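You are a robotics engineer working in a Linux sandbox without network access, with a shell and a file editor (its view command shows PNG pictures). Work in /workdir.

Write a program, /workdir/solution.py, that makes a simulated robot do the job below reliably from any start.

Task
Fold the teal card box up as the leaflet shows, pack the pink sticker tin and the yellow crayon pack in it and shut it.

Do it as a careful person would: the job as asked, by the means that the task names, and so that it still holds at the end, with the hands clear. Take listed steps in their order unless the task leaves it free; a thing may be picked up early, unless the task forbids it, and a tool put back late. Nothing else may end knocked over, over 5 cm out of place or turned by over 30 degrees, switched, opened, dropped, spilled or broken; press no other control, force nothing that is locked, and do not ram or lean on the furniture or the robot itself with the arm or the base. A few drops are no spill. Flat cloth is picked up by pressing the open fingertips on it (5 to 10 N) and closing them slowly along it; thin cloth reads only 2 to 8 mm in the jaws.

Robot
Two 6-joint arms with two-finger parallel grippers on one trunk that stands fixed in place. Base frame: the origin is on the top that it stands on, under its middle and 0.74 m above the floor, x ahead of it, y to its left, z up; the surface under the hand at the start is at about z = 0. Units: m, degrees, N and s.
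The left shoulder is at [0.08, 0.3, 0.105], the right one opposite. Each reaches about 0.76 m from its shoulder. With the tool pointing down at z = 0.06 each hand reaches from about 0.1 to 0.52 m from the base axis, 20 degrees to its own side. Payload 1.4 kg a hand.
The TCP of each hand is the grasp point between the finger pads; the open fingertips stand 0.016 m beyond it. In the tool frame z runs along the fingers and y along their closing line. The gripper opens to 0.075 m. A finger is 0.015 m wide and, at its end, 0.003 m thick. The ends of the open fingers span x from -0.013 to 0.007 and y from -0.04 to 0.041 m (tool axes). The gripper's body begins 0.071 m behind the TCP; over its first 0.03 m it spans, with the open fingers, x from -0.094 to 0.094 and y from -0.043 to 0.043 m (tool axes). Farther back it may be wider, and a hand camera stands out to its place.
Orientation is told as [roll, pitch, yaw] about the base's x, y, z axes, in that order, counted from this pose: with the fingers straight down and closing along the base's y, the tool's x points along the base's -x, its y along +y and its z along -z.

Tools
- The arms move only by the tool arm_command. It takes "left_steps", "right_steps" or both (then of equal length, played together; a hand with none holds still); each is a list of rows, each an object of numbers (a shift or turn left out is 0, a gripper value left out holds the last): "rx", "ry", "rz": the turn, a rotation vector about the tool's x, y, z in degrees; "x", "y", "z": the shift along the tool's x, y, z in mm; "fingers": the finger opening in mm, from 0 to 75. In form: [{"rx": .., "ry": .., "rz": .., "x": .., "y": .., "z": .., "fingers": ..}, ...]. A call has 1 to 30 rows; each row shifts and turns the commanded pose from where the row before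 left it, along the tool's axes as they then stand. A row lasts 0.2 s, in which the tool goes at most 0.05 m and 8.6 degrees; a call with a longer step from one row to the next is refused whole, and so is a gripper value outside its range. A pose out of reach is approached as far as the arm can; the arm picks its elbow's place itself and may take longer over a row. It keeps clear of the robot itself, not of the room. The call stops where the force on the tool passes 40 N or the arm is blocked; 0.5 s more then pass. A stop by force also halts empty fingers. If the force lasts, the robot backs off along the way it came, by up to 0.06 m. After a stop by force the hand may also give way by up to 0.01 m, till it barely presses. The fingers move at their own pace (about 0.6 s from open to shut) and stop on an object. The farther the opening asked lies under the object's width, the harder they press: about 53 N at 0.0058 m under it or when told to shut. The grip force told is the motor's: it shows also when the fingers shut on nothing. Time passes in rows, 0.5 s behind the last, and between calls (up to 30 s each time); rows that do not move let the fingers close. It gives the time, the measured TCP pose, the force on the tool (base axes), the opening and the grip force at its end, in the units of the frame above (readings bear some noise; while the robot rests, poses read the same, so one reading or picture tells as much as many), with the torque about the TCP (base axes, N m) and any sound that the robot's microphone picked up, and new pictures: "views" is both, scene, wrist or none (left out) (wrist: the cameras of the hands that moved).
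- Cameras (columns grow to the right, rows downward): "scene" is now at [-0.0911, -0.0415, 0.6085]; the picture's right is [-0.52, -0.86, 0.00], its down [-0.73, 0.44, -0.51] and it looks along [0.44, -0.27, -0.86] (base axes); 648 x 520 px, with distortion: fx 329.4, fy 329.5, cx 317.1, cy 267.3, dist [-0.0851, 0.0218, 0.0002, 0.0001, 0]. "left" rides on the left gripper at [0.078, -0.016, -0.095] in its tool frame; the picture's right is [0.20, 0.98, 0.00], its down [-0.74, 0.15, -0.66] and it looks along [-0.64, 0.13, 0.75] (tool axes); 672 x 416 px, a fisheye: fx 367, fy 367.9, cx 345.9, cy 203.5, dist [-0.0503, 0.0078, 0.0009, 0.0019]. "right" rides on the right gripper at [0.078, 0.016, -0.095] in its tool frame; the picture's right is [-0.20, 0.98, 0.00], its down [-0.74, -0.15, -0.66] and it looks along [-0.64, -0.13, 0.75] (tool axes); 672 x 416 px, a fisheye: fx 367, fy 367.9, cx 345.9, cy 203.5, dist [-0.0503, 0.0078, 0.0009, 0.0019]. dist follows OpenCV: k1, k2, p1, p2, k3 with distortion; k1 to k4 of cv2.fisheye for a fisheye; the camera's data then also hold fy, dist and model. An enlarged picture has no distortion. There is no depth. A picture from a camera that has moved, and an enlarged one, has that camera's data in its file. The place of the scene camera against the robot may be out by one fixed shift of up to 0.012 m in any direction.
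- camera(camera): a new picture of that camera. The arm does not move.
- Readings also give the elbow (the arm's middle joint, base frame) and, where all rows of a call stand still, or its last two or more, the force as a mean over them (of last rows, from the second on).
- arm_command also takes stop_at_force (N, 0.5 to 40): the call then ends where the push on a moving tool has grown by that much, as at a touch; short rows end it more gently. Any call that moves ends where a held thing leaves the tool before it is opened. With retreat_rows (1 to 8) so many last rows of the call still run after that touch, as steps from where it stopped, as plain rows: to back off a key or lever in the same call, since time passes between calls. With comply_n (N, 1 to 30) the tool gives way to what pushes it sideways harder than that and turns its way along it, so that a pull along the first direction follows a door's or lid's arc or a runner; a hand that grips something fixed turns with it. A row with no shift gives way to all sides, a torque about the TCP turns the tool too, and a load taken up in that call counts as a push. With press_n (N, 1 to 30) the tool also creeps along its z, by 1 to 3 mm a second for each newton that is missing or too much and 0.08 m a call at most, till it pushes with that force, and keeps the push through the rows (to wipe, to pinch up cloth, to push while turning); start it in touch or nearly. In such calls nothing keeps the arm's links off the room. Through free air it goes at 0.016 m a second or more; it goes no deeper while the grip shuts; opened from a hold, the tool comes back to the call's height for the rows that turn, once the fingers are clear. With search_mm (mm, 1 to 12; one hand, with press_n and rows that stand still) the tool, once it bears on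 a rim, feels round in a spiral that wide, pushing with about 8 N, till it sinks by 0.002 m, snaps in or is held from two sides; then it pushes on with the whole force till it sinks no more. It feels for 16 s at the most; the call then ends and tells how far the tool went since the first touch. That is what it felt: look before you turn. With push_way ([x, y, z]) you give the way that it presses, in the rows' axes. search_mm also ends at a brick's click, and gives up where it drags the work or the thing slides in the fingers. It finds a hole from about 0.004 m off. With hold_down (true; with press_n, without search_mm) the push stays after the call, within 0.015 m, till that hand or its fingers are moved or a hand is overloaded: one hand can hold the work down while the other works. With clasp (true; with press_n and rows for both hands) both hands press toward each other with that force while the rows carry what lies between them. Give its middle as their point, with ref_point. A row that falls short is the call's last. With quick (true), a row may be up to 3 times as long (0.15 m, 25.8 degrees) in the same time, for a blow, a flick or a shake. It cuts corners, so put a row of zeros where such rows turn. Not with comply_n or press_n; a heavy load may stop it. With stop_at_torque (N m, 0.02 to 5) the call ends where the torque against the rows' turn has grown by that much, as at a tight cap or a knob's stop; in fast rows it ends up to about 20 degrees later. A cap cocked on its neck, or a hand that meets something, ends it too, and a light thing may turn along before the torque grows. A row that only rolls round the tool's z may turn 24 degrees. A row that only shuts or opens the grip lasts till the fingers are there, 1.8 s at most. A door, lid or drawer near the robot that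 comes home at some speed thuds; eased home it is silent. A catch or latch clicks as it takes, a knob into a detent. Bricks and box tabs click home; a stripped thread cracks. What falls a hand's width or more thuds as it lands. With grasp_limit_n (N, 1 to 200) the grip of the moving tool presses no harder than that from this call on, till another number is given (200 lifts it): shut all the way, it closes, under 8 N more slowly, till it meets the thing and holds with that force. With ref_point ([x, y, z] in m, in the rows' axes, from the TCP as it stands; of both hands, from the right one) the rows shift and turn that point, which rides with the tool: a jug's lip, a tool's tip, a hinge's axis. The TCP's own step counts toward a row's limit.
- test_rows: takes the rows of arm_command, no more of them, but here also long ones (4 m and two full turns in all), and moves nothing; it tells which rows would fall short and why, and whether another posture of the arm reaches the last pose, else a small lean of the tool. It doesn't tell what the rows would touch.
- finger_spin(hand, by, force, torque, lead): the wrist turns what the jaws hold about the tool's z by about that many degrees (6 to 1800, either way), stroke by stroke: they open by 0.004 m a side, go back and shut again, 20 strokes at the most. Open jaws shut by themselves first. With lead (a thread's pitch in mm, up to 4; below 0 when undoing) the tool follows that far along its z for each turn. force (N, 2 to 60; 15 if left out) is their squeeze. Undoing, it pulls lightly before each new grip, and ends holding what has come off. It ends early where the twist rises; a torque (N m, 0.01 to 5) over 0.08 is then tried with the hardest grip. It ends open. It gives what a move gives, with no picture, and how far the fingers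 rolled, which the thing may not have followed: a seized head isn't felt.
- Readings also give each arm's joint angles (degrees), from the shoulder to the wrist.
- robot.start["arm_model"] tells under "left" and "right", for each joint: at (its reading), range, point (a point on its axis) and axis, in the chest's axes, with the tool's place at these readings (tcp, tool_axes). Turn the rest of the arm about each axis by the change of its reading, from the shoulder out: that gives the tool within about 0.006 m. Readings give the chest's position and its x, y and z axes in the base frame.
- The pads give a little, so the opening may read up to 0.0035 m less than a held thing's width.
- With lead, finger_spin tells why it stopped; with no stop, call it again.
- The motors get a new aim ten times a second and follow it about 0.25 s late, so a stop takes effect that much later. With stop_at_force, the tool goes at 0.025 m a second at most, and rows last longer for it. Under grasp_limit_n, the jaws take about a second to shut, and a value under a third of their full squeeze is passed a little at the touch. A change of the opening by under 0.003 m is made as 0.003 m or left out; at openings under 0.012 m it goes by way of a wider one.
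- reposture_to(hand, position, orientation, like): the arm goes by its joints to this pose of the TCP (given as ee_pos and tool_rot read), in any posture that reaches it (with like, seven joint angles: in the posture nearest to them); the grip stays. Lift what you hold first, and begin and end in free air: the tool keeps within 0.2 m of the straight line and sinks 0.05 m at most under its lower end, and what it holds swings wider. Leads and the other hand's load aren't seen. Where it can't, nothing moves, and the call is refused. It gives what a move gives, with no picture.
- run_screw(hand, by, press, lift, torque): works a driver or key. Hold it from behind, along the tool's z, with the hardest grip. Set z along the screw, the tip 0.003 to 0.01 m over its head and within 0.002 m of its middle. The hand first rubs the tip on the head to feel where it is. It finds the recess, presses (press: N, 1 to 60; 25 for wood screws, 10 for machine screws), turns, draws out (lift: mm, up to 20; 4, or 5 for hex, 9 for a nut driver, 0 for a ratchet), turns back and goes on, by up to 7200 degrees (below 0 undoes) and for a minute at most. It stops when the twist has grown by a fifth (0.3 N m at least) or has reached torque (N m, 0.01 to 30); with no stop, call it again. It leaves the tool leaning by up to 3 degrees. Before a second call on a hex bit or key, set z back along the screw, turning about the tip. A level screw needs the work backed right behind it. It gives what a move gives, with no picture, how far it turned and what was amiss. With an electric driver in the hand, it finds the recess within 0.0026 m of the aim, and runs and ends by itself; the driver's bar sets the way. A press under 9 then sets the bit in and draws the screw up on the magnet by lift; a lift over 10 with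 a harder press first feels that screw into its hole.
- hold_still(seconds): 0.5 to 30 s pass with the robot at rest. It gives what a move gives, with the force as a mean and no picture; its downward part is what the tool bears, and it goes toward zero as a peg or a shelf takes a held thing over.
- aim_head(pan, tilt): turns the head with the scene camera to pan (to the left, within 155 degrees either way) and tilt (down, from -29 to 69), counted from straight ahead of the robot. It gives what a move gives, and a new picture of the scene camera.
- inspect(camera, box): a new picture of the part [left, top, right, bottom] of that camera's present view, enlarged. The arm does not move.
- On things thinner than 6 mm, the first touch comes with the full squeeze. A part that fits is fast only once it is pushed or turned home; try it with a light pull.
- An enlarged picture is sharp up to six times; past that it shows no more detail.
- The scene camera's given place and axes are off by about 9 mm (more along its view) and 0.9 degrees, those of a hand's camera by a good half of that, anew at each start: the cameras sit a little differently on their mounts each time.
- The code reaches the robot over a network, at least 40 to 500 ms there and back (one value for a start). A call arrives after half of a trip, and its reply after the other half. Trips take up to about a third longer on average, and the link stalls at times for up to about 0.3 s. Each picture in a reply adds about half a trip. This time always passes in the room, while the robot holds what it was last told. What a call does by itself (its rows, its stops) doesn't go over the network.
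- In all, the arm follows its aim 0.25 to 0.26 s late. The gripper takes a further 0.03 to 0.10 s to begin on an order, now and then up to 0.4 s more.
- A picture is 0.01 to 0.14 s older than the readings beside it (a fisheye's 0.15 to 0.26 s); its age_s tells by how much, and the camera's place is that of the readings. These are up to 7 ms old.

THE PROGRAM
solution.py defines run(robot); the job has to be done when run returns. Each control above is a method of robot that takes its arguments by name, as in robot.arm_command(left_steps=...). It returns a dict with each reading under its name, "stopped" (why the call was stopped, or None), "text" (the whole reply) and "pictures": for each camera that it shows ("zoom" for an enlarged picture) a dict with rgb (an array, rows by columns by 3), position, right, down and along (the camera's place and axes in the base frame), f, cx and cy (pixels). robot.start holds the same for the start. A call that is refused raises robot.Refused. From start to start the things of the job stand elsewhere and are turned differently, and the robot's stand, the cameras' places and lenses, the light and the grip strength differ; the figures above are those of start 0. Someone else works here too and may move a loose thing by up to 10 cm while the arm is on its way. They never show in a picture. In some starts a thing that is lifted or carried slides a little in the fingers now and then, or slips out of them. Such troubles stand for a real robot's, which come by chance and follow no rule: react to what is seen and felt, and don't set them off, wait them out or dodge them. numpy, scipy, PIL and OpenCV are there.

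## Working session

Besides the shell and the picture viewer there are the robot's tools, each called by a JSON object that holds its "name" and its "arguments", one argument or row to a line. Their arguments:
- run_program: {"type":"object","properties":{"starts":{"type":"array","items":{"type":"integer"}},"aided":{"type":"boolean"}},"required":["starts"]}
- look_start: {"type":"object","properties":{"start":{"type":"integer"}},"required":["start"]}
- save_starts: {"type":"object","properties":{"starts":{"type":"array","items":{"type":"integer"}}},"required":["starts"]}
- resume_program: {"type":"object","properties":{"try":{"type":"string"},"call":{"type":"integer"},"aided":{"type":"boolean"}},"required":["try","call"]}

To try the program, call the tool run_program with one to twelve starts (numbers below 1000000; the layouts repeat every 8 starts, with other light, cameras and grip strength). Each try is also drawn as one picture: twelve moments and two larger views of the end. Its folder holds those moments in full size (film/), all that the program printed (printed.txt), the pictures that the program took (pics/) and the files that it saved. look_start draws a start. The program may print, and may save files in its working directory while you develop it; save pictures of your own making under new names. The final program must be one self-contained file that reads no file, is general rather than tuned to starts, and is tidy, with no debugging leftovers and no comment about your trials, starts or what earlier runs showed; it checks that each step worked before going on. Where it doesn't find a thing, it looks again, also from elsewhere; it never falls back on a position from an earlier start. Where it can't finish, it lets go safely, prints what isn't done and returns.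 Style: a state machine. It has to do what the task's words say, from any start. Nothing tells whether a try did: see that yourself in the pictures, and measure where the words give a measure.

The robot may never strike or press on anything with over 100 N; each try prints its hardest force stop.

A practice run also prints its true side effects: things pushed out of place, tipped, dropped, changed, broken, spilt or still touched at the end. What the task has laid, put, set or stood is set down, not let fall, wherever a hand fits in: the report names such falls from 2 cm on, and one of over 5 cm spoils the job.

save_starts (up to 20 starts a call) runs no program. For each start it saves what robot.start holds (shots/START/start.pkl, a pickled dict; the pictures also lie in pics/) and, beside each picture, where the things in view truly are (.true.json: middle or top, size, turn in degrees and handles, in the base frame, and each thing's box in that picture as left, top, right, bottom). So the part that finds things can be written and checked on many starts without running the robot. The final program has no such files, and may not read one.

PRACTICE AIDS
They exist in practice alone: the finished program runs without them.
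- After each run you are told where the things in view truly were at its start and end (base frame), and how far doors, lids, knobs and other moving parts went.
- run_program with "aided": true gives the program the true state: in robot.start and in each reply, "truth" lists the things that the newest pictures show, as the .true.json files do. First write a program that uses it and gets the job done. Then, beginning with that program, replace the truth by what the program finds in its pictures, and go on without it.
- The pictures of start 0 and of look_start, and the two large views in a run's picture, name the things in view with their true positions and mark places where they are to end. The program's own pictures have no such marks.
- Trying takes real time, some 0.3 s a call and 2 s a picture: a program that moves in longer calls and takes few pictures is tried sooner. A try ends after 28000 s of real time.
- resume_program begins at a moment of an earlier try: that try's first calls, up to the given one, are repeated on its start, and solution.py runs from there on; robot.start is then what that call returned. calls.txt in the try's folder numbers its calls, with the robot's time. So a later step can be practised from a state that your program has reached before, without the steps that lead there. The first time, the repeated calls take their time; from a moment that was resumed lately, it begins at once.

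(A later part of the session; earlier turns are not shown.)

```bash
cd /workdir; cat src/c_sight.py
```

```text
# ---------------------------------------------------------------- pictures

TEAL_LEVEL, BLUR, FACING = 0.15, 0.8, 9.0


def disc(size):
    return cv2.getStructuringElement(cv2.MORPH_ELLIPSE, (size, size))


class View:
    """A picture and its camera, whose pose has the picture's right, its down and the line of sight as axes."""

    def __init__(self, picture):
        self.pose = shift(*np.array(picture["position"]) * 1000)
        self.pose[:3, :3] = Rotation.from_matrix(np.c_[picture["right"], picture["down"], picture["along"]]).as_matrix()
        self.focal = np.array([picture["f"], picture.get("fy", picture["f"])])
        self.centre = np.array([picture["cx"], picture["cy"]])
        self.lens, self.fisheye = picture.get("dist", np.zeros(5)), picture.get("model") == "fisheye"
        self.colours = cv2.GaussianBlur(picture["rgb"].astype(np.float32), (0, 0), 0.8)
        self.size = np.array(self.colours.shape[1::-1])
        red, cool = self.colours[..., 0], self.colours[..., 1:].min(-1)
        self.teal = (cool - red) / (cool + red + 12)
        self.light = self.colours.mean(-1)
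        bright = np.percentile(self.light, 85)
        dark = (self.light < 0.42 * bright) & (self.teal < TEAL_LEVEL)
        self.dark = cv2.morphologyEx(dark.astype(np.uint8), cv2.MORPH_OPEN, disc(7)) > 0
        self.blind, self.leaflet = self.dark.copy(), np.zeros_like(self.dark)

    def hide(self, centres, radii):
        """Disregard what lies behind these balls."""
        mask = self.blind.astype(np.uint8)
        for centre, radius in zip(centres, radii):
            way = centre - self.pose[:3, 3]
            if unit(way) @ self.pose[:3, 2] > 0.2 and np.linalg.norm(way) > 1.3 * radius:
                aside = unit(cross(way, self.pose[:3, 0]))
                turns = np.linspace(0, 2 * np.pi, 12)[:, None]
                ring = centre + radius * (aside * np.cos(turns) + cross(unit(way), aside) * np.sin(turns))
                cv2.fillPoly(mask, [self.pixels(ring).astype(np.int32)], 1)
        self.blind = mask > 0

    def covered(self, points):
        """The mask of the hull of those points that lie before the camera."""
        points, mask = points[unit(points - self.pose[:3, 3]) @ self.pose[:3, 2] > 0.2], np.zeros(self.blind.shape, np.uint8)
        return (cv2.fillPoly(mask, [cv2.convexHull(self.pixels(points).astype(np.int32))], 1) if len(points) else mask) > 0

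    def evidence(self, mask, unknown=False):
        """1 where the mask holds, -1 where it doesn't, 0 where that can't be seen."""
        return cv2.GaussianBlur(np.where(mask, 1, np.where(self.blind, 0, -1)).astype(np.float32) * ~np.asarray(unknown), (0, 0), 1.5)

    def pixels(self, points, pose=None):
        x, y, z = np.moveaxis(carry(inverse(self.pose if pose is None else pose), points), -1, 0)
        radius, k = np.hypot(x, y) + 1e-9, self.lens
        angle = np.minimum(np.arctan2(radius, z), 1.4 if self.fisheye else 1.15)
        r = angle if self.fisheye else np.tan(angle)
        r = r * np.polyval([k[3], k[2], k[1], k[0], 1] if self.fisheye else [k[4], k[1], k[0], 1], r * r)
        return np.stack([x, y], -1) * (r / radius)[..., None] * self.focal + self.centre

    def rays(self, pixels):
        """Directions in the base frame."""
        flat = (np.asarray(pixels, float) - self.centre) / self.focal
        angles = np.linspace(0, 1.4 if self.fisheye else 1.15, 500)
        table = self.pixels(np.c_[np.sin(angles), 0 * angles, np.cos(angles)], np.eye(4))[:, 0]
        angle = np.interp(np.linalg.norm(flat, axis=-1), (table - self.centre[0]) / self.focal[0], angles)[..., None]
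        return np.concatenate([unit(flat) * np.sin(angle), np.cos(angle)], -1) @ self.pose[:3, :3].T

    def on_level(self, pixels, height=0.0):
        rays = self.rays(pixels)
        return self.pose[:3, 3] + rays * ((height - self.pose[2, 3]) / np.minimum(rays[..., 2:], -1e-3))

    def shows(self, pixels, margin=2):
        return ((pixels >= margin) & (pixels <= self.size - 1 - margin)).all(-1)

    def sample(self, layer, pixels, outside=False):
        column, row = np.moveaxis(np.clip(np.rint(pixels), 0, self.size - 1).astype(int), -1, 0)
        return np.where(self.shows(pixels), layer[row, column], outside)

    def border(self, score, level):
        """Points where the score falls through the level, and the directions in which it does; none beside the robot."""
        slope = np.stack([cv2.Sobel(cv2.GaussianBlur(score, (0, 0), 1.0), cv2.CV_32F, *order) for order in ((1, 0), (0, 1))], -1)
        points = []
        for step in (1, 0), (0, 1):
            here, there = score[:-1, :-1] - level, score[step[1]:, step[0]:][:self.size[1] - 1, :self.size[0] - 1] - level
            row, column = np.nonzero((here * there < 0) & (np.abs(slope[:-1, :-1, step[1]]) >= np.abs(slope[:-1, :-1, step[0]])))
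            points.append(np.c_[column, row] + np.outer(here[row, column] / (here - there)[row, column], step))
        points = np.vstack(points)
        column, row = np.rint(points).astype(int).T
        outward = -unit(slope[row, column])
        kept = ~self.beside_dark(points, outward)
        return points[kept], outward[kept]

    def beside_dark(self, pixels, outward):
        return self.sample(self.dark, pixels + 3 * outward, True) & self.sample(self.dark, pixels + 12 * outward, True)

    def card_border(self):
        points, outward = self.border(self.teal, TEAL_LEVEL)
        points = points + BLUR * outward
        return points, cKDTree(np.c_[points, FACING * outward])

    def nearest(self, pixels, outward):
        """For each point of a foreseen rim, the nearest point of the card's border that faces the same way, and how far off."""
        points, tree = self.card_border
        if not len(points):
            return pixels, np.full(len(pixels), 99.0)
        found = points[tree.query(np.c_[pixels, FACING * outward])[1]]
        distance = np.linalg.norm(found - pixels, axis=-1)
        return found, distance


# ---------------------------------------------------------------- the box in a picture

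def along_outline(outline, spacing):
    """Points along an outline and the outward normals there."""
    points, normals = [], []
    for a, b in zip(outline, np.roll(outline, -1, 0)):
        count, normal = int(np.linalg.norm(b - a) / spacing), unit(np.array([b[1] - a[1], a[0] - b[0]]))
        points += [a + (b - a) * (i + 0.5) / count for i in range(count)]
        normals += [normal * np.sign(cv2.contourArea(outline.astype(np.float32), True))] * count
    return np.array(points), np.array(normals)


def half_planes(outline):
    hull = ConvexHull(outline).equations
    return np.vstack([hull, np.tile(hull[0], (8 - len(hull), 1))])


NAMES = list(PANELS)
RIMS = [along_outline(OUTLINE[name], 4.5) for name in NAMES]
RIM_PANEL = np.repeat(np.arange(len(NAMES)), [len(points) for points, _ in RIMS])
RIM_POINT, RIM_NORMAL = (np.vstack(part) for part in zip(*RIMS))
SLOTS = [(way * x, -74.6, CARD) for x in range(34, 68, 4) for way in (1, -1)]
HALF_PLANES = np.array([half_planes(OUTLINE[name]) for name in NAMES])


def panel_frames(box):
    return np.array(list(box.frames().values()))


def on_panels(frames, panels, local):
    return np.einsum("nij,nj->ni", frames[panels, :3, :3], local) + frames[panels, :3, 3]


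def first_hit(frames, eye, points, own):
    """How far behind each point its line of sight first meets a panel other than its own."""
    local_eye = np.einsum("pji,pj->pi", frames[:, :3, :3], eye - frames[:, :3, 3])
    way = (points - eye) @ frames[:, :3, :3]
    part = (np.sign(local_eye[:, 2:]) * CARD / 2 - local_eye[:, 2:]) / (way[..., 2] + 1e-9)
    met = local_eye[:, None, :2] + part[..., None] * way[..., :2]
    inside = ((met @ HALF_PLANES[..., :2].swapaxes(1, 2) + HALF_PLANES[:, None, :, 2]).max(-1) < 0) & (part > 0)
    inside[own, np.arange(len(points))] = False
    return (np.where(inside, part, np.inf).min(0) - 1) * np.linalg.norm(points - eye, axis=-1)


def is_cut():
    """Which rim points lie on a cut edge, not on a crease."""
    frames = panel_frames(Box(np.eye(4)))
    beyond = on_panels(frames, RIM_PANEL, np.c_[RIM_POINT + 1.6 * RIM_NORMAL, np.zeros(len(RIM_POINT))])
    return np.isinf(first_hit(frames, 1e5 * UP, beyond, RIM_PANEL))


RIM_IS_CUT = is_cut()


class Rim:
    """The points of the box's rim at which this view should pass from teal to something else.

    A cut edge shows the card's pale core, so it gives two such lines where there is card behind it.
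    """

    def __init__(self, view, box, pose=None, among=NAMES):
        pose = view.pose if pose is None else pose
        frames, eye = panel_frames(box), pose[:3, 3]
        chosen = np.isin(RIM_PANEL, [NAMES.index(name) for name in among])
        panels, normals = RIM_PANEL[chosen], RIM_NORMAL[chosen]
        face = np.sign(dot(eye - frames[:, :3, 3], frames[:, :3, 2]))[panels]
        local = np.c_[RIM_POINT[chosen], face * CARD / 2]
        points = on_panels(frames, panels, local)
        out = on_panels(frames, panels, local + np.c_[normals, 0 * face]) - points
        sight, grain = unit(eye - points), np.linalg.norm(eye - points, axis=-1) / view.focal[0]
        along = cross(out, frames[panels, :3, 2])
        across = unit(cross(sight, along))
        across *= np.sign(dot(across, out))[:, None]
        core = np.maximum(-CARD * face * dot(across, frames[panels, :3, 2]), 0)
        deeper, inside, beyond = (first_hit(frames, eye, points + across * aside[:, None], panels)
                                  for aside in (-6 * grain, -2 * grain, core + 2.5 * grain))
        core_shows = RIM_IS_CUT[chosen] & (core > 1.6 * grain) & (beyond > 2.5) & (inside > -1.5)
        near = (core_shows | np.isinf(beyond)) & (inside > -1.5) & ((dot(across, out) > 0.13) | (np.isfinite(inside) & np.isfinite(deeper)))
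        far = core_shows & np.isfinite(beyond)
        pixels = view.pixels(points, pose)
        tangent = view.pixels(points + along, pose) - pixels
        outward = unit(tangent[:, ::-1] * [1, -1])
        outward *= np.sign(dot(outward, view.pixels(points + across, pose) - pixels))[:, None]
        long_enough = np.linalg.norm(tangent, axis=-1) * grain > 0.25
        near, far = near & long_enough, far & long_enough
        panels, local, outward = np.r_[panels[near], panels[far]], np.r_[local[near], local[far] * [1, 1, -1]], np.r_[outward[near], -outward[far]]
        pixels = view.pixels(on_panels(frames, panels, local), pose)
        slots = view.pixels(carry(box.place, SLOTS), pose)
        on_slot = np.linalg.norm(pixels[:, None] - slots, axis=-1).min(1) * grain.mean() < 5
        on_drawing = view.sample(view.leaflet, pixels) & (view.sample(view.teal, pixels + 4 * outward) > TEAL_LEVEL)
        kept = view.shows(pixels, 5) & ~(view.sample(view.blind, pixels - 4 * outward) | view.beside_dark(pixels, outward) | on_slot | on_drawing)
        self.panels, self.local, self.pixels, self.outward = panels[kept], local[kept], pixels[kept], outward[kept]
        self.found, self.distance = view.nearest(self.pixels, self.outward)

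    def share(self, names=NAMES, within=2.5):
        """How many of these panels' points are in view, and which share of them is borne out."""
        mine = np.isin(self.panels, [NAMES.index(name) for name in names])
        return mine.sum(), (self.distance[mine] < within).sum() / max(mine.sum(), 1)


def least_squares(errors, values, spreads, rounds=3):
    """Values that make errors(values) small, with the given spreads about zero; and their covariance."""
    prior = np.diag(1 / np.asarray(spreads, float) ** 2)
    for _ in range(rounds):
        now = errors(values)
        slopes = np.stack([errors(values + 0.01 * step) - now for step in np.eye(len(values))], 1) / 0.01
        weighted = slopes.T / (1 + (now / 1.5) ** 2)
        covariance = np.linalg.inv(weighted @ slopes + prior)
        values = values - covariance @ (weighted @ now + prior @ values)
    return values, covariance


def align(view, model, spreads, reaches, among=NAMES):
    """Fit the values of model(values) -> (box, camera pose) to the picture, looking ever less far for each rim point."""
    values = np.zeros(len(spreads))
    for reach in reaches:
        rim = Rim(view, *model(values), among)
        near = rim.distance < reach

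        def errors(trial):
            box, pose = model(trial)
            pixels = view.pixels(on_panels(panel_frames(box), rim.panels[near], rim.local[near]), pose)
            return dot(pixels - rim.found[near], rim.outward[near]) / max(0.25 * reach, 1.0)

        values, covariance = least_squares(errors, values, spreads, 2)
    return values, covariance, Rim(view, *model(values))


# ---------------------------------------------------------------- finding things

def best_place(view, evidence, points, weights, middle, reach, step):
    """The place within reach of middle (x, y, yaw) at which the weighted points agree best with the evidence,
    and that agreement, from -1 to 1."""
    middle, reach, step = (np.array(values, float) for values in (middle, reach, step))
    for _ in range(4):
        xs, ys, yaws = (m + s * np.arange(-(r // s), r // s + 1) for m, r, s in zip(middle, reach, step))
        grid = np.array([(x, y, 0) for x in xs for y in ys])
        scores = np.array([view.sample(evidence, view.pixels(carry(spin("z", yaw), points) + grid[:, None])) @ weights for yaw in yaws])
        turn, spot = np.unravel_index(scores.argmax(), scores.shape)
        middle, reach, step = np.r_[grid[spot, :2], yaws[turn]], np.minimum(reach, 1.3 * step), step / 2.5
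    return planar(*middle), scores.max() / np.abs(weights).sum()


NEAR, FAR = (24, 16, 11, 8, 6, 4, 3), (60, 45, 30, 20, 14, 10, 7, 5, 4, 3)


class Fit:
    """The box and the camera's pose, fitted to a picture. Each spread tells how far a value may stray; 0 holds it."""

    def __init__(self, view, box, place=0, camera=(0, 0), folds=None, reaches=NEAR):
        folds = folds or {}
        spreads = np.r_[place, place, 0.4 * place, np.repeat(camera, 3), list(folds.values())]

        def model(free):
            values = np.zeros(len(spreads))
            values[spreads > 0] = free
            angles = {name: box.folds[name] + change for name, change in zip(folds, values[9:])}
            return box.changed(box.place @ planar(*values[:3]), angles), view.pose @ twist(values[3:9])

        free, covariance, self.rim = align(view, model, spreads[spreads > 0], reaches)
        self.box, self.pose = model(free)
        self.doubts = dict(zip(folds, np.sqrt(np.diag(covariance))[len(free) - len(folds):]))
        self.count, self.share = self.rim.share()

    def merit(self):
        return self.count * (self.share - 0.4)


def place_box(view, box, reach, step=(15, 15, 6)):
    """The box at the place near its own where most of its card falls on teal."""
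    inset = np.vstack([on_panels(panel_frames(box.changed(HOME)), RIM_PANEL, np.c_[RIM_POINT - depth * RIM_NORMAL, 0 * RIM_PANEL])
                       [RIM_IS_CUT][start::8] for start, depth in ((0, 5), (4, 22))])
    evidence = view.evidence(cv2.morphologyEx((view.teal > 0.2).astype(np.uint8), cv2.MORPH_CLOSE, disc(5)) > 0)
    return box.changed(best_place(view, evidence, inset, np.ones(len(inset)), unplanar(box.place), reach, step)[0])


def find_blank(view):
    """The flat blank, wherever it lies, and the camera's pose that goes with it."""
    return max((Fit(view, place_box(view, Box(planar(220, 0, yaw)), (150, 330, 24)), 30, (1.0, 12)) for yaw in range(0, 360, 45)),
               key=Fit.merit)


def family(name):
    """A panel and those that hang on it."""
    return [name] + [member for child in NAMES if PANELS[child][0] == name for member in family(child)]


def bent(name, angle):
    """Creases' angles that turn a panel so far; the narrow wall top takes its part of the inner wall's turn."""
    if name != "inner wall":
        return {name: angle}
    top = np.interp(angle, [0, 30, 107, 180], [0, 3, 35, 90])
    return {"wall top": top, name: angle - top}


def scan_fold(view, box, name):
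    """The box with this crease at the angle that the picture bears out best."""
    def merit(trial):
        rim = Rim(view, trial, among=family(name))
        mine = rim.panels == NAMES.index(name)
        fitting = np.clip(1.6 - rim.distance / 3, 0, 1) - 0.45
        unforeseen = abs(sum(trial.folds.values()) - sum(box.folds.values()))
        return fitting[mine].sum() + np.maximum(fitting[~mine], 0).sum() * 0.7 - 0.03 * unforeseen

    return max([box] + [box.changed(folds=bent(name, angle)) for angle in np.arange(-6, 184 if name == "inner wall" else 122, 2.5)], key=merit)


CREASES = [name for name in NAMES if name != "base"]


def raised(box):
    return [name for name in CREASES if box.folds[name] > 4]


def follow(view, box, moved, place=0, camera=(0, 0)):
    """Fit the box to a picture, with the creases in moved and any that don't agree with it sought anew."""
    fit = Fit(view, box, place, camera)
    given, doubted = view.pose, set(moved)
    for _ in range(2):
        box, view.pose = fit.box, fit.pose
        for name in CREASES:
            count, share = Rim(view, box, among=[name]).share(within=3.5)
            if name != "wall top" and (name in moved or count > 5 and share < 0.6):
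                box = scan_fold(view, box, name)
                doubted |= set(bent(name, 0))
        moved = ()
        fit = Fit(view, box, place, camera, dict.fromkeys(raised(box), 2.0) | dict.fromkeys(doubted, 8.0), (7, 5, 4, 3))
    view.pose = given
    return fit


SHEET = shift(0, -96, 0) @ spin("x", -26)
SHEET_CORNERS = carry(SHEET, [(u, 0, w) for u in (-215, 215) for w in (0, 300)])
SHEET_RIM = carry(SHEET, [(u, 0, w) for u in range(-180, 181, 30) for w in (10, 130, 260)])
DRAWINGS = [(u, w) for u in (-147, -50, 48, 151) for w in (142, 230)] + [(u + aside, 52) for u in (-100, 101) for aside in (-22, 22)]
MARGINS = ([(u, w) for u in (-200, -98, 0, 100, 202) for w in (120, 185, 280)] + [(u, 52) for u in (-185, -25, 0, 35, 170)]
           + [(u, w) for u in (-147, -50, 48, 151) for w in (98, 187)])
LOW_DRAWINGS = ([(-151, 59), (-111, 91), (-48, 67), (-49, 45), (-86, 17), (-150, 43)], [(64, 16), (138, 16), (138, 84), (64, 84)])


def find_leaflet(view, box):
    """The leaflet's place, by its drawings, or None."""
    evidence = view.evidence(view.teal > table_tint(view, box) + 0.13, view.covered(np.vstack(list(box.corners().values()))))
    spots = [(u, w + up) for u, w in DRAWINGS for up in (-12, 12)] + MARGINS
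    weights = np.repeat([1.0, -0.7], [2 * len(DRAWINGS), len(MARGINS)])
    place, score = best_place(view, evidence, carry(SHEET, np.insert(spots, 1, 0, 1)), weights, (480, 0, -90), (200, 450, 60), (18, 18, 6))
    if score < 0.4:
        return None
    rim, outward = map(np.vstack, zip(*(along_outline(np.array(drawing, float), 8) for drawing in LOW_DRAWINGS)))
    spots, weights = np.vstack([spots, rim - 3 * outward, rim + 3 * outward]), np.r_[weights, np.repeat([0.5, -0.5], len(rim))]
    return best_place(view, evidence, carry(SHEET, np.insert(spots, 1, 0, 1)), weights, unplanar(place), (18, 18, 6), (3, 3, 1))[0]


def table_tint(view, box):
    """The teal score of the table top beside the box."""
    pixels = view.pixels(carry(box.place, [(u, v, 0) for u in (-165, 165) for v in range(-200, 340, 10)]))
    tints = view.sample(view.teal, pixels)[~view.sample(view.blind, pixels, True)]
    return np.percentile(tints, 35) if len(tints) else -0.08


def find_wall(view, box, leaflet):
    """A frame on the wall behind the leaflet, with x pointing into it."""
    table = np.abs(cv2.GaussianBlur(view.teal, (0, 0), 1.5) - table_tint(view, box)) < 0.028
    evidence = view.evidence(table, view.blind | view.covered(carry(leaflet, SHEET_CORNERS)) | (view.teal > 0.1))
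    spots = np.array([(x, y, 0) for x in (-45, -15, 15, 45) for y in range(-600, 601, 15)], float)
    back = leaflet @ shift(0, 96) @ spin("z", 90)
    x, y, yaw = unplanar(back)
    return best_place(view, evidence, spots, -np.sign(spots[:, 0]), (x + 60, y, yaw), (100, 0, 30), (12, 1, 3))[0]


ITEMS = {"pink sticker tin": np.array([85.0, 54.0, 17.0]), "yellow crayon pack": np.array([100.0, 50.0, 16.0])}


def find_item(view, name, floor=0.0):
    """The place of the item, by its colour and outline, and by how many mm the outline misses; None if it is not in view."""
    red, green, blue = np.moveaxis(view.colours / (view.colours.sum(-1, keepdims=True) + 30), -1, 0)
    own = (red + blue - 2 * green > 0.06) & (red > green) if name.startswith("pink") else (red + green - 2 * blue > 0.24) & (red > green - 0.02)
    size, found = ITEMS[name], []
    top = along_outline(np.array(mirrored([(size[0] / 2, -size[1] / 2), size[:2] / 2])), 2)[0]
    body = np.vstack([np.c_[top, np.full(len(top), floor + z)] for z in (0, size[2])])
    ways = np.array([(np.cos(turn), np.sin(turn)) for turn in np.radians(np.arange(0, 360, 10))]).T
    own = cv2.morphologyEx(cv2.morphologyEx(own.astype(np.uint8), cv2.MORPH_CLOSE, disc(5)), cv2.MORPH_OPEN, disc(5))
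    for blob in cv2.findContours(own, cv2.RETR_EXTERNAL, cv2.CHAIN_APPROX_NONE)[0]:
        outline = view.on_level(blob[:, 0], floor + size[2])
        (x, y), (length, width), yaw = cv2.minAreaRect(outline[:, :2].astype(np.float32))
        if not 0.3 < length * width / (size[0] * size[1]) < 2.2 or math.hypot(x, y) > 780 or x < -80:
            continue
        guess, extent = planar(x, y, yaw + 90 * (width > length)), (blob[:, 0] @ ways).max(0) + 0.5

        def errors(values):
            return (view.pixels(carry(guess @ planar(*values), body)) @ ways).max(0) - extent

        values = least_squares(errors, np.zeros(3), [20, 20, 15], 8)[0]
        grain = np.linalg.norm(outline[0] - view.pose[:3, 3]) / view.focal[0]
        found.append((guess @ planar(*values), np.sqrt(np.mean(errors(values) ** 2)) * grain))
    return min(found, key=lambda fit: fit[1], default=None)


# ---------------------------------------------------------------- the eyes

FINGERTIPS = np.array([[5.0, -39.0, TIP], [5.0, 39.0, TIP]])


def find_fingertips(views, mount):
    """Pixels of the open fingers' tips: whatever passes behind them, they stay dark in all of the views."""
    light, tips = np.max([view.colours[..., 1] / np.percentile(view.light, 85) for view in views], 0), []
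    for column, row in views[0].pixels(FINGERTIPS, mount).astype(int):
        patch = cv2.resize(light[row - 45:row + 60, column - 45:column + 45], None, fx=4, fy=4, interpolation=cv2.INTER_CUBIC)
        level = np.percentile(patch[-80:], 12) * 0.5 + np.percentile(patch[:80], 3) * 0.5
        _, labels, sizes, _ = cv2.connectedComponentsWithStats((patch < level).astype(np.uint8))
        rows, columns = np.nonzero(labels == 1 + sizes[1:, cv2.CC_STAT_AREA].argmax())
        tips.append((np.array([columns[rows < rows.min() + 12].mean(), rows.min()]) - 1.5) / 4 + [column - 45, row - 45])
    return np.array(tips)


class Eyes:
    """The three cameras, and what has been found out about their mounts and about the arms' readings."""

    def __init__(self, rig):
        self.rig, self.whole, self.head_error, self.leaflet = rig, None, HOME, None
        self.mounts, self.offsets = {}, {hand: np.zeros(6) for hand in HANDS}

    def hide_arms(self, view, own=None):
        for arm in self.rig.arms.values():
            first = HAND_COUNT if arm is own else 0
            view.hide(balls(arm.hand, arm.joints()[None], arm.gap())[0, first:], BALL_RADII[first:] + 3)
        if self.leaflet is not None:
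            view.leaflet = view.covered(carry(self.leaflet, SHEET_RIM))
        return view

    def from_head(self, picture):
        view = View(picture)
        view.pose = view.pose @ self.head_error
        return self.hide_arms(view)

    def scene(self, pan=None, tilt=62):
        """The head's whole view; with a pan, after turning it."""
        reply = self.rig.ask("camera", camera="scene") if pan is None else self.rig.ask("aim_head", pan=pan, tilt=tilt)
        self.whole = self.from_head(reply["pictures"]["scene"])
        return self.whole

    def close_up(self, points):
        """The head's view of these points, enlarged."""
        pixels = self.whole.pixels(points)
        low, high = np.clip(pixels.min(0) - 16, 0, self.whole.size - 60), np.clip(pixels.max(0) + 16, 60, self.whole.size)
        return self.from_head(self.rig.ask("inspect", camera="scene", box=[int(v) for v in (*low, *high)])["pictures"]["zoom"])

    def wrist(self, arm):
        """The hand's view, once it has come to rest."""
        view = View(arm.stay(2, views="wrist")["pictures"][arm.hand])
        view.pose = arm.pose() @ self.mounts.setdefault(arm.hand, inverse(arm.reading()) @ view.pose)
        return self.hide_arms(view, arm)

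    def set_mount(self, hand, views):
        """Find the hand's camera against its own open fingertips."""
        mount, tips = self.mounts[hand], find_fingertips(views, self.mounts[hand])

        def errors(values):
            return 2 * (views[0].pixels(FINGERTIPS, mount @ twist(values)) - tips).ravel()

        values = least_squares(errors, np.zeros(6), [0.4, 0.4, 0.4, 6, 6, 6], 8)[0]
        P("mount", hand, values[3:], errors(values))
        if np.abs(errors(values)).max() > 4 or np.abs(values).max() > 18:
            raise Hitch("the fingertips are not seen")
        self.mounts[hand] = mount @ twist(values)

    def solve(self, shots):
        """Find the joints' offsets from (hand, read joints, camera pose by the head's reckoning); gives the frame that
        puts that reckoning right."""
        def errors(values):
            offsets = dict(zip(HANDS, values[3:].reshape(2, 6)))
            return np.concatenate([untwist(inverse(pose_at(hand, joints + offsets[hand])) @ planar(*values[:3]) @ pose
                                           @ inverse(self.mounts[hand])) / [0.6, 0.6, 0.6, 2, 2, 2] for hand, joints, pose in shots])

        values = np.zeros(15)
        for softness in 12, 4, 1:
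            values = least_squares(lambda trial: errors(trial) / softness, values, [15, 15, 1.5] + [2.0] * 12)[0]
        self.offsets = dict(zip(HANDS, values[3:].reshape(2, 6)))
        self.forget()
        self.debug = ("solve", values, "rms", np.sqrt((errors(values).reshape(-1, 6) ** 2).mean(0)) * [0.6, 0.6, 0.6, 2, 2, 2])
        return planar(*values[:3])

    def forget(self):
        """Go back to the offsets that hold best everywhere."""
        for hand in HANDS:
            self.rig.offsets[hand][:] = self.offsets[hand]

    def register(self, arm, box, needed):
        """Set the arm's offsets to those that hold just here, by how its camera sees the box."""
        fit = Fit(self.wrist(arm), box, camera=(0.8, 6), folds=dict.fromkeys(raised(box), 1.5), reaches=FAR[1:])
        true = fit.pose @ inverse(self.mounts[arm.hand])
        error = true[:3, 3] - arm.pose()[:3, 3]
        if fit.count < 70 or fit.share < 0.85 or np.linalg.norm(error) > 6: P("   register", arm.hand, fit.count, round(fit.share, 2), error)
        if fit.count < 30 and not needed:
            return
        if fit.count < 30 or fit.share < 0.65 or np.linalg.norm(error) > 22:
            raise Hitch("the box is not where it was seen")
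        arm.offsets += joints_for(arm.hand, true) - arm.joints()
```

```bash
cd /workdir; ls runs/055_start6 runs/055_start6/film; ls runs/055_start6/pics | tail -60 | tr '\n' ' '; tail -50 runs/055_start6/out.txt | cut -c1-230; cat /tmp/x.py
```

```text
runs/055_start6:
calls.txt
film
film.png
out.txt
pics
printed.txt
snaps.pkl
solution.py
state_142.pkl
state_153.pkl
state_172.pkl
state_187.pkl
state_204.pkl
state_223.pkl
state_234.pkl
state_255.pkl
state_266.pkl
state_287.pkl
state_306.pkl
state_325.pkl
state_335.pkl
state_346.pkl
state_369.pkl
state_399.pkl
state_407.pkl
state_418.pkl
state_447.pkl
state_477.pkl
state_488.pkl

runs/055_start6/film:
00_0s.png
01_44s.png
02_95s.png
03_172s.png
04_246s.png
05_352s.png
06_465s.png
07_646s.png
08_841s.png
09_1053s.png
10_1222s.png
11_1412s.png
355_zoom.json 355_zoom.png 359_left.json 359_left.png 362_right.json 362_right.png 375_zoom.json 375_zoom.png 378_left.json 378_left.png 385_zoom.json 385_zoom.png 389_left.json 389_left.png 397_zoom.json 397_zoom.png 402_left.json 402_left.png 406_right.json 406_right.png 421_zoom.json 421_zoom.png 425_left.json 425_left.png 429_right.json 429_right.png 450_zoom.json 450_zoom.png 451_scene.json 451_scene.png 452_zoom.json 452_zoom.png 455_left.json 455_left.png 460_zoom.json 460_zoom.png 463_left.json 463_left.png 472_zoom.json 472_zoom.png 476_left.json 476_left.png 480_right.json 480_right.png 502_zoom.json 502_zoom.png 506_left.json 506_left.png 510_right.json 510_right.png 533_zoom.json 533_zoom.png 536_left.json 536_left.png 545_zoom.json 545_zoom.png 549_left.json 549_left.png 553_right.json 553_right.png    look 412 0.95 at [258. 185. -10.] err [-13.2   3.6   1.5] ls-8 lbe+4 | rs=77 rfe=82 fw=52 wt=14 iw=74 | STATE 488
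-- RollInnerWall  11.8 right (-45, -12, 1) [array([90.4, 20. , 33.5]), array([ 75., -76.,  83.])] call 488
   register left 159 0.97 [-1.3 -5.8  4. ]
   hold l tip [75.4 23.4 35.7] lag [-2.   0.3  0.1] F [-3.8 -0.5  8.9] gap 2.0 box 257 185 -10 0 rs=92 rfe=88
   down r tip [-58.2 -56.6  44.1] lag [-2.1 12.5 19. ] F [ 0.8 -9.9 24.6] gap 51.0 box 257 186 -10 0 rs=92 rfe=156 ls=84 fw=92 iw=98 wt=2 lfe=116
   squeezed r tip [-57.2 -59.4  44.3] lag [-1.4 19.  19.2] F [-0.  -7.3 24.7] gap 47.9 box 257 186 -10 0 rs=92 rfe=156 ls=85 fw=92 iw=101 lfe=116
   pressed l tip [ 65.3 -73.7  68.2] lag [ 1.2  0.2 -0.2] F [ 2.4  0.5 18.5] gap 0.0 box 257 186 -10 0 rs=92 rfe=151 ls=85 fw=92 iw=105 wt=-4 lfe=115
HITCH roll_inner_wall the inner wall has not gone down
Traceback (most recent call last):
  File "solution.py", line 1804, in machine
    try: st=st()
            ~~^^
  File "solution.py", line 1686, in roll_inner_wall
    self.work(RollInnerWall(self.box), dict.fromkeys(FRONT + SIDES + EARS[2:], 90))
    ~~~~~~~~~^^^^^^^^^^^^^^^^^^^^^^^^^^^^^^^^^^^^^^^^^^^^^^^^^^^^^^^^^^^^^^^^^^^^^^
  File "solution.py", line 1617, in work
    self.perform(stroke, self.box.changed(folds=folds))
    ~~~~~~~~~~~~^^^^^^^^^^^^^^^^^^^^^^^^^^^^^^^^^^^^^^^
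  File "solution.py", line 1555, in perform
    stroke.do(self, arm, settings, holds)
    ~~~~~~~~~^^^^^^^^^^^^^^^^^^^^^^^^^^^^
  File "solution.py", line 1334, in do
    raise Hitch("the inner wall has not gone down")
<run_path>.Hitch: the inner wall has not gone down

During handling of the above exception, another exception occurred:

Traceback (most recent call last):
  File "solution.py", line 1780, in run
    try: main(begin(robot))
         ~~~~^^^^^^^^^^^^^^
  File "solution.py", line 1810, in main
    machine(b,b.fold_sides,'xx')
    ~~~~~~~^^^^^^^^^^^^^^^^^^^^^
  File "solution.py", line 1808, in machine
    b.let_go(); b.look()
    ~~~~~~~~^^
  File "solution.py", line 1567, in let_go
    arm.back_off(60)
    ~~~~~~~~~~~~^^^^
  File "solution.py", line 447, in back_off
    self.play([self.within_reach(pose) for pose in between(self.aim(), self.aim() @ shift(z=-distance), 15, 5)])
    ~~~~~~~~~^^^^^^^^^^^^^^^^^^^^^^^^^^^^^^^^^^^^^^^^^^^^^^^^^^^^^^^^^^^^^^^^^^^^^^^^^^^^^^^^^^^^^^^^^^^^^^^^^^^
  File "solution.py", line 1787, in play
    if not n or len(poses)<=n or 'press_n' in k or SLOW[1]: return _play(s,poses,gaps,**k)
                                                                   ~~~~~^^^^^^^^^^^^^^^^^^
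  File "solution.py", line 420, in play
    raise Hitch(f"{self.hand} arm: {trouble}")
<run_path>.Hitch: right arm: row 3 (row 3: the arm would meet the other arm; short by 0.004 m and 0.0 degrees)

def main(b):
    machine(b,b.fold_sides,'xx')
```

View /workdir/start0/pics/000_scene.png

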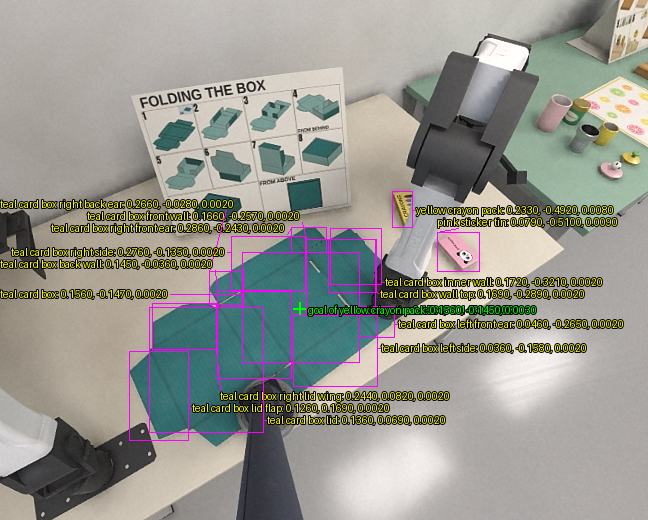

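```bash
cd /workdir; grep -n -A60 'STATE 325' runs/055_start6/out.txt | cut -c1-260 | head -60; python3 dev/mont.py 3 0.8 runs/055_start6/pics/355_zoom.png runs/055_start6/pics/359_left.png runs/055_start6/pics/362_right.png runs/055_start6/pics/375_zoom.png runs/055_start6/film/07_646s.png runs/055_start6/film/08_841s.png; cat dev/mont.py
```

```text
61:   look 442 0.97 at [239.  22. -14.] err [-8.9  3.2  1.3]  | fw=39 | STATE 325
62-MOVE [230.1 145.2 -13.1] 7.1
63--- Carry  18.2 left  [] call 325
64-   gripped l tip [89.8  5.5 33. ] lag [-0.7  1.7  0.4] F [-0.7  0.1 -0.4] gap 2.4 box 238 22 -15 0 
65-   look 446 0.88 at [239. 135. -14.] err [-11.1   3.5   1.5]  |  | STATE 335
66-MOVE [247.9 138.5 -12.9] 8.5
67--- Carry  20.0 left  [] call 335
68-   register left 251 0.97 [ 2.1 -5.3  2.5]
69-   gripped l tip [86.7  3.  32.9] lag [-0.4 -0.2  0.2] F [ 1.4 -0.5  0.2] gap 2.4 box 239 135 -14 0 
70-   look 442 0.96 at [258. 133. -14.] err [-11.6   4.2   1.4]  |  | STATE 346
71--- RollInnerWall  11.3 right (-45, -12, 1) [array([90.4, 20. , 33.5]), array([ 75., -76.,  83.])] call 346
72-   hold l tip [77.6 23.4 34.5] lag [-3.  -0.7 -0. ] F [ 0.8 -1.4 12.8] gap 2.0 box 255 133 -14 0 rs=92 rfe=88 fw=36
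73-   register right 169 0.8 [ 2.7 -1.3  2.2]
74-STOPPED call 358 stopped in row 13 (right hand): the force on the tool passed its limit at 42 N (the readings are from after the stop); the commanded pose is now the measured one {'left_ee_pos': [0.3447, 0.1252, 0.0547], 'left_ft_force': [1.9, 2.7, 2.1], 'l
75-HITCH roll_inner_wall right arm: stopped in row 13 (right hand): the force on the tool passed its limit at 42 N (the readings are from after the stop); the commanded pose is now the measured one
76-   look 507 0.89 at [253. 161. -20.] err [-11.5   3.5   1.5]  | fw=63 iw=63 | STATE 369
77--- RollInnerWall  8.7 right (-45, -12, 1) [array([90.4, 20. , 33.5]), array([ 75., -76.,  83.])] call 369
78-   hold l tip [77.  22.2 34.5] lag [-1.6 -0.5  0. ] F [-0.4 -0.6 11.5] gap 2.0 box 252 161 -21 0 rs=92 rfe=88 fw=50 iw=56
79-   register right 191 0.96 [-2.6  3.2  6.2]
80-   down r tip [-57.7 -68.9  46.1] lag [-3.5  3.1 21. ] F [ 1.3 -7.4 33.3] gap 37.4 box 253 162 -21 0 rs=92 rfe=90 fw=90 iw=106 wt=5 lfe=90
81-   squeezed r tip [-58.3 -73.3  45.9] lag [-4.5  7.9 20.8] F [ 2.7 -1.3 35. ] gap 28.9 box 253 162 -21 0 rs=92 rfe=90 ls=82 fw=90 iw=112 wt=7 lfe=90
82-   pressed l tip [ 65.5 -76.3  64.9] lag [-0.9 -1.6 -0.1] F [ 1.   5.  20.7] gap 0.0 box 253 162 -21 2 bw=-2 rs=87 rfe=90 ls=87 fw=90 iw=125 wt=39 lfe=90
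83-HITCH roll_inner_wall the inner wall has not gone down
84-   look 505 0.59 at [272. 198. -22.] err [-13.4   4.2   1.2] lfe-94 | rs=86 rfe=89 fw=86 wt=34 iw=94 | STATE 399
85-MOVE [258.6 202.2  -5.8] 8.8
86--- Carry  20.0 left  [] call 399
87-   register left 86 0.42 [ 1.4 -6.7  0.4]
88-HITCH roll_inner_wall the box is not where it was seen
89-   look 407 0.85 at [272. 198. -22.] err [-13.2   4.1   1.3]  | rs=78 rfe=82 fw=52 wt=27 iw=74 | STATE 407
90-MOVE [258.8 202.1  -5.8] 8.8
91--- Carry  20.0 left  [] call 407
92-   gripped l tip [85.   0.7 32.8] lag [-0.6 -0.3 -0. ] F [-0.1 -0.  -0.4] gap 2.4 box 271 199 -22 0 
93-   look 385 0.97 at [270. 199.  -8.] err [-12.7   3.9   1.3]  |  | STATE 418
94--- RollInnerWall  11.4 right (-45, -24, 1) [array([90.4, 20. , 33.5]), array([ 75., -76.,  83.])] call 418
95-   hold l tip [76.4 23.3 35. ] lag [-1.3 -2.  -0.1] F [-0.   0.3 12.8] gap 2.0 box 269 198 -8 0 rs=92 rfe=89
96-   down r tip [-55.6 -62.2  27.7] lag [-1.9  2.2  2.6] F [ 0.4 -3.5  2.2] gap 57.5 box 267 196 -8 0 rs=92 rfe=89 fw=78 iw=93 wt=5 lfe=95
97-   squeezed r tip [-54.3 -65.2  28. ] lag [-0.9  8.5  2.9] F [0.7 1.9 5.3] gap 57.5 box 267 196 -8 0 rs=92 rfe=89 fw=75 iw=93 wt=7 lfe=91
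98-   pressed l tip [ 65.3 -67.2  68.7] lag [-0.9  0.1 -0.1] F [-0.7 -0.8 22.1] gap 0.0 box 266 194 -7 0 rs=80 rfe=86 ls=80 fw=73 iw=93 wt=10 lfe=89
99-HITCH roll_inner_wall the inner wall has not gone down
100-   look 438 0.98 at [267. 207.  -9.] err [-13.1   4.5   1.4]  | wt=16 | STATE 447
101--- RollInnerWall  9.8 right (-45, -24, 1) [array([90.4, 20. , 33.5]), array([ 75., -76.,  83.])] call 447
102-   hold l tip [75.9 25.1 34.6] lag [-3.5  0.3  0.1] F [-0.6 -0.4 10.8] gap 2.0 box 264 207 -8 0 rs=92 rfe=88 fw=46 iw=71
103-   register right 143 0.85 [5.9 4.3 2.2]
104-   down r tip [-52.  -56.6  44.6] lag [ 1.8 11.2 19.5] F [-2.6 -8.1 22.9] gap 50.0 box 264 208 -9 0 rs=92 rfe=128 ls=90 fw=91 iw=99 wt=5 lfe=127
105-   squeezed r tip [-52.1 -60.6  44.9] lag [ 1.5 16.4 19.8] F [-3.2 -0.9 25.5] gap 46.2 box 264 208 -9 0 rs=92 rfe=114 ls=92 fw=91 iw=99 wt=7 lfe=127
106-   pressed l tip [ 65.2 -70.5  64.3] lag [-1.2  1.7 -0.1] F [-1.1  1.7 17.7] gap 0.0 box 264 208 -9 0 rs=82 rfe=90 ls=92 fw=90 iw=119 wt=-2 lfe=108
107-HITCH roll_inner_wall the inner wall has not gone down
108-stopped in row 4 (right hand): the held thing left the tool; the commanded pose is now the measured one
109-   look 365 0.94 at [252. 224.  -9.] err [-14.9   2.8   1.3] ls-7 lbe+4 | rs=85 rfe=89 fw=84 wt=20 iw=97 | STATE 477
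110-MOVE [237.1 186.8  -8. ] 9.0
111--- Carry  20.0 left  [] call 477
112-   register left 116 0.72 [-4.8 -4.  -2.4]
113-   gripped l tip [78.7  2.1 34.2] lag [-2.8 -0.1  1.5] F [-1.3  0.7  1.1] gap 2.4 box 254 224 -9 0 rs=76 rfe=82 fw=52 iw=74 wt=14
114-   look 412 0.95 at [258. 185. -10.] err [-13.2   3.6   1.5] ls-8 lbe+4 | rs=77 rfe=82 fw=52 wt=14 iw=74 | STATE 488
115--- RollInnerWall  11.8 right (-45, -12, 1) [array([90.4, 20. , 33.5]), array([ 75., -76.,  83.])] call 488
116-   register left 159 0.97 [-1.3 -5.8  4. ]
117-   hold l tip [75.4 23.4 35.7] lag [-2.   0.3  0.1] F [-3.8 -0.5  8.9] gap 2.0 box 257 185 -10 0 rs=92 rfe=88
118-   down r tip [-58.2 -56.6  44.1] lag [-2.1 12.5 19. ] F [ 0.8 -9.9 24.6] gap 51.0 box 257 186 -10 0 rs=92 rfe=156 ls=84 fw=92 iw=98 wt=2 lfe=116
119-   squeezed r tip [-57.2 -59.4  44.3] lag [-1.4 19.  19.2] F [-0.  -7.3 24.7] gap 47.9 box 257 186 -10 0 rs=92 rfe=156 ls=85 fw=92 iw=101 lfe=116
120-   pressed l tip [ 65.3 -73.7  68.2] lag [ 1.2  0.2 -0.2] F [ 2.4  0.5 18.5] gap 0.0 box 257 186 -10 0 rs=92 rfe=151 ls=85 fw=92 iw=105 wt=-4 lfe=115
import sys,glob
from PIL import Image, ImageDraw
def mont(fs,cols=3,scale=1.0,out='/tmp/m0.png',crop=None):
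    ims=[Image.open(f).convert('RGB') for f in fs]
    if crop: ims=[i.crop(crop) for i in ims]
    W=int(max(i.size[0] for i in ims)*scale);H=int(max(i.size[1] for i in ims)*scale)
    rows=(len(ims)+cols-1)//cols
    o=Image.new('RGB',(W*cols,H*rows))
    for k,(i,f) in enumerate(zip(ims,fs)):
        i=i.resize((int(i.size[0]*scale),int(i.size[1]*scale)),Image.LANCZOS)
        ImageDraw.Draw(i).text((3,3),f.split('/')[-1][:-4],fill=(255,0,0))
        o.paste(i,((k%cols)*W,(k//cols)*H))
    o.save(out)
if __name__=='__main__':
    mont(sys.argv[3:],int(sys.argv[1]),float(sys.argv[2]))
```

View /tmp/m0.png

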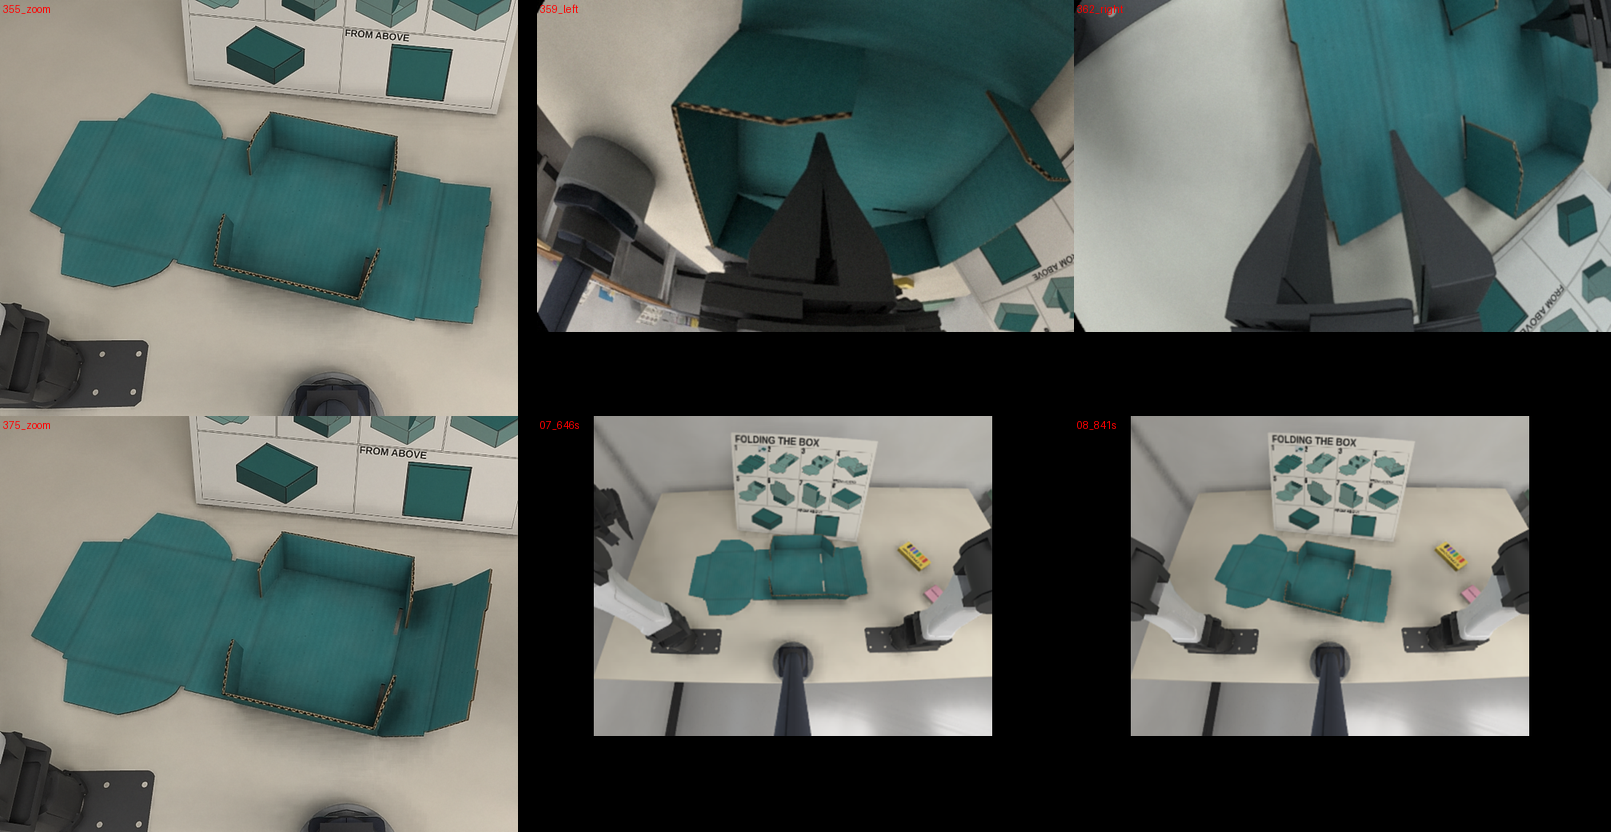

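```bash
cd /workdir; sed -n 1,12p runs/054_start6/calls.txt | cut -c1-200; sed -n 200,232p runs/055_start6/calls.txt | cut -c1-160; cat runs/054_start6/out.txt | cut -c1-200; grep -h -o 'SET.*rs=[0-9]*' runs/*/out.txt | grep -o 'rs=[0-9]*' | sort | uniq -c
```

```text
1 0.1 s camera
2 2.3 s reposture_to
3 7.8 s arm_command
4 8.6 s reposture_to
5 12.4 s arm_command
6 13.8 s aim_head
7 13.9 s inspect
8 20.6 s arm_command
9 23.4 s arm_command
10 24.3 s arm_command
11 30.4 s arm_command
12 31.4 s arm_command
200 552.5 s arm_command
201 553.2 s reposture_to
202 559.8 s arm_command
203 562.2 s arm_command
204 562.2 s inspect
205 569.7 s arm_command
206 573.9 s arm_command
207 580.4 s arm_command
208 581.4 s arm_command
209 582.5 s arm_command
210 584.5 s arm_command
211 585.4 s arm_command
212 586.8 s arm_command
213 588.3 s arm_command
214 591.9 s arm_command
215 594.6 s arm_command
216 595.8 s arm_command
217 596.9 s arm_command
218 598.3 s arm_command
219 599.0 s reposture_to
220 605.6 s arm_command
221 612.2 s arm_command
222 615.1 s arm_command
223 615.2 s inspect
224 623.6 s arm_command
225 627.1 s arm_command
226 628.1 s arm_command
227 629.4 s arm_command
228 633.1 s arm_command
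229 637.4 s arm_command
230 638.6 s arm_command
231 639.7 s arm_command
232 646.3 s arm_command
    at [ 214. -122.    1.] err [-13.3   6.6   0.4]  |  | STATE 1
mount left [-2.7 -1.2 -9.3] [-0.1  0.1  0.1 -0.1]
mount right [-1.5 -4.3 -2.7] [-0.   0.1  0.  -0.1]
solve [ 9.4 -2.8  1.2  1.4  0.7 -0.   3.9  0.9  0.5  1.8  0.5 -0.3  0.9 -2.2 -1.8] rms [0.3 0.2 0.1 1.1 0.7 0.7]
    at [ 214. -122.    1.] err [-5.3  3.3  1.5]  |  | STATE 36
leaflet [508.3 -16.3 -97.2] ([0.515, -0.027, 0.133], -98.0) wall [668.2 -26.8   1.3]
pink sticker tin (array([ 187.6, -404.1,  127.2]), np.float64(28.33599070406677)) ([0.169, -0.439, 0.009], 30.0)
yellow crayon pack (array([ 330.3, -399. ,   32.4]), np.float64(2.14762117296299)) ([0.328, -0.404, 0.008], 32.0)
-- LiftEdge right side 20.0 right (0, 0, -1) [] call 36
   pinch r tip [ 2.7 25.2 -1.2] lag [ 2.7 -4.2  0. ] F [-3.5  2.2 24.8] gap 64.3 box 216 -122 1 0 
   roll r tip [ 1.8 29.8 19.8] lag [ 1.9  5.8 -3.1] F [-1.3 -3.4 14. ] gap 51.3 box 226 -124 1 0 rs=10
   look 370 0.99 at [ 223. -124.    1.] err [-5.6  3.3  1.2]  | rs=10 | STATE 51
-- FoldOver right side 9.5 right (-50, -15, 0, -1) [array([-50.,  60.,   3.])] call 51
   hold l tip [-56.3  62.2   3.9] lag [ 0.5 -0.2  0. ] F [-4.9  1.8 17.1] gap 0.0 box 223 -124 0 0 
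   error 2.2
   over r tip [-50.6 -44.9  28.9] lag [-0.6 12.2 -0.5] F [-2.7  4.3  8.1] gap 36.0 box 223 -124 0 0 rbe=-2 rs=136 rfe=-2
   press r tip [-50.  -46.1  26.6] lag [ 0.  10.9  0.2] F [-0.8 -0.3 10.9] gap 36.0 box 223 -124 0 0 rbe=-11 rs=140 rfe=-11
   look 368 0.99 at [ 223. -124.    0.] err [-5.   3.3  1.6]  | rs=77 | STATE 73
MOVE [278.  119.3   1.8] 10.1
-- Carry  16.2 left  [] call 73
   gripped l tip [91.   4.1 32.8] lag [ 0.1 -1.8  0.1] F [ 3.1 -3.5  1.9] gap 2.4 box 226 -124 0 0 rs=76
   look 366 0.99 at [294. 111.   1.] err [-11.6   5.    1.2]  |  | STATE 83
-- LiftEdge left side 20.0 left (0, 0, -1) [] call 83
   pinch l tip [ 1.3 27.2 -1.4] lag [ 1.2 -2.3  0.1] F [-1.8  4.7 24.9] gap 66.3 box 294 111 1 0 
   roll l tip [ 0.3 23.6 17.9] lag [ 0.2  0.1 -5.2] F [-0.4 -1.5  1. ] gap 44.5 box 293 111 0 0 ls=8
   look 366 0.99 at [294. 112.   1.] err [-11.2   4.7   1.3]  | ls=8 | STATE 98
-- FoldOver left side 17.0 right (-50, -30, 0, 1) [array([50., 60.,  3.])] call 98
   hold l tip [36.7 64.5  2.7] lag [-0.7 -1.5  0. ] F [-2.1  5.2 21.1] gap 0.0 box 294 112 1 0 
   error 3.5
   over r tip [-52.3 -48.4  32.9] lag [-2.3  8.2 -0. ] F [-2.9  4.   3.6] gap 36.0 box 297 110 2 0 ls=135
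   press r tip [-52.6 -51.8  28.2] lag [-2.6  4.7 -0. ] F [ 2.7  1.7 12.4] gap 36.0 box 297 110 2 0 lfe=-17 ls=143 lbe=-17
   look 467 0.93 at [297. 110.   2.] err [-11.3   4.3   1.3] lbe+4 | ls=78 lfe=-4 lbe=-4 | STATE 119
Traceback (most recent call last):
  File "solution.py", line 1780, in run
    try: main(begin(robot))
         ~~~~^^^^^^^^^^^^^^
  File "solution.py", line 1810, in main
    machine(b,b.fold_sides,'crease_lid_parts')
    ~~~~~~~^^^^^^^^^^^^^^^^^^^^^^^^^^^^^^^^^^^
  File "solution.py", line 1804, in machine
    try: st=st()
            ~~^^
  File "solution.py", line 1668, in turn_ears
    for v, cost in ((-170, 3), (-110, 1), (-40, 0), (40, 0), (110, 1), (170, 3), (240, 4))[lifted:]]
                   ~~~~~~~~~~~~~~~~~~~~~~~~~~~~~~~~~~~~~~~~~~~~~~~~~~~~~~~~~~~~~~~~~~~~~~~^^^^^^^^^
TypeError: slice indices must be integers or None or have an __index__ method

      1 rs=10
      2 rs=11
      1 rs=17
      1 rs=25
      1 rs=36
      1 rs=40
      1 rs=57
      2 rs=67
      1 rs=72
      4 rs=73
      6 rs=75
      9 rs=76
     14 rs=78
     22 rs=80
     10 rs=81
      3 rs=82
      1 rs=87
      2 rs=88
      7 rs=89
```

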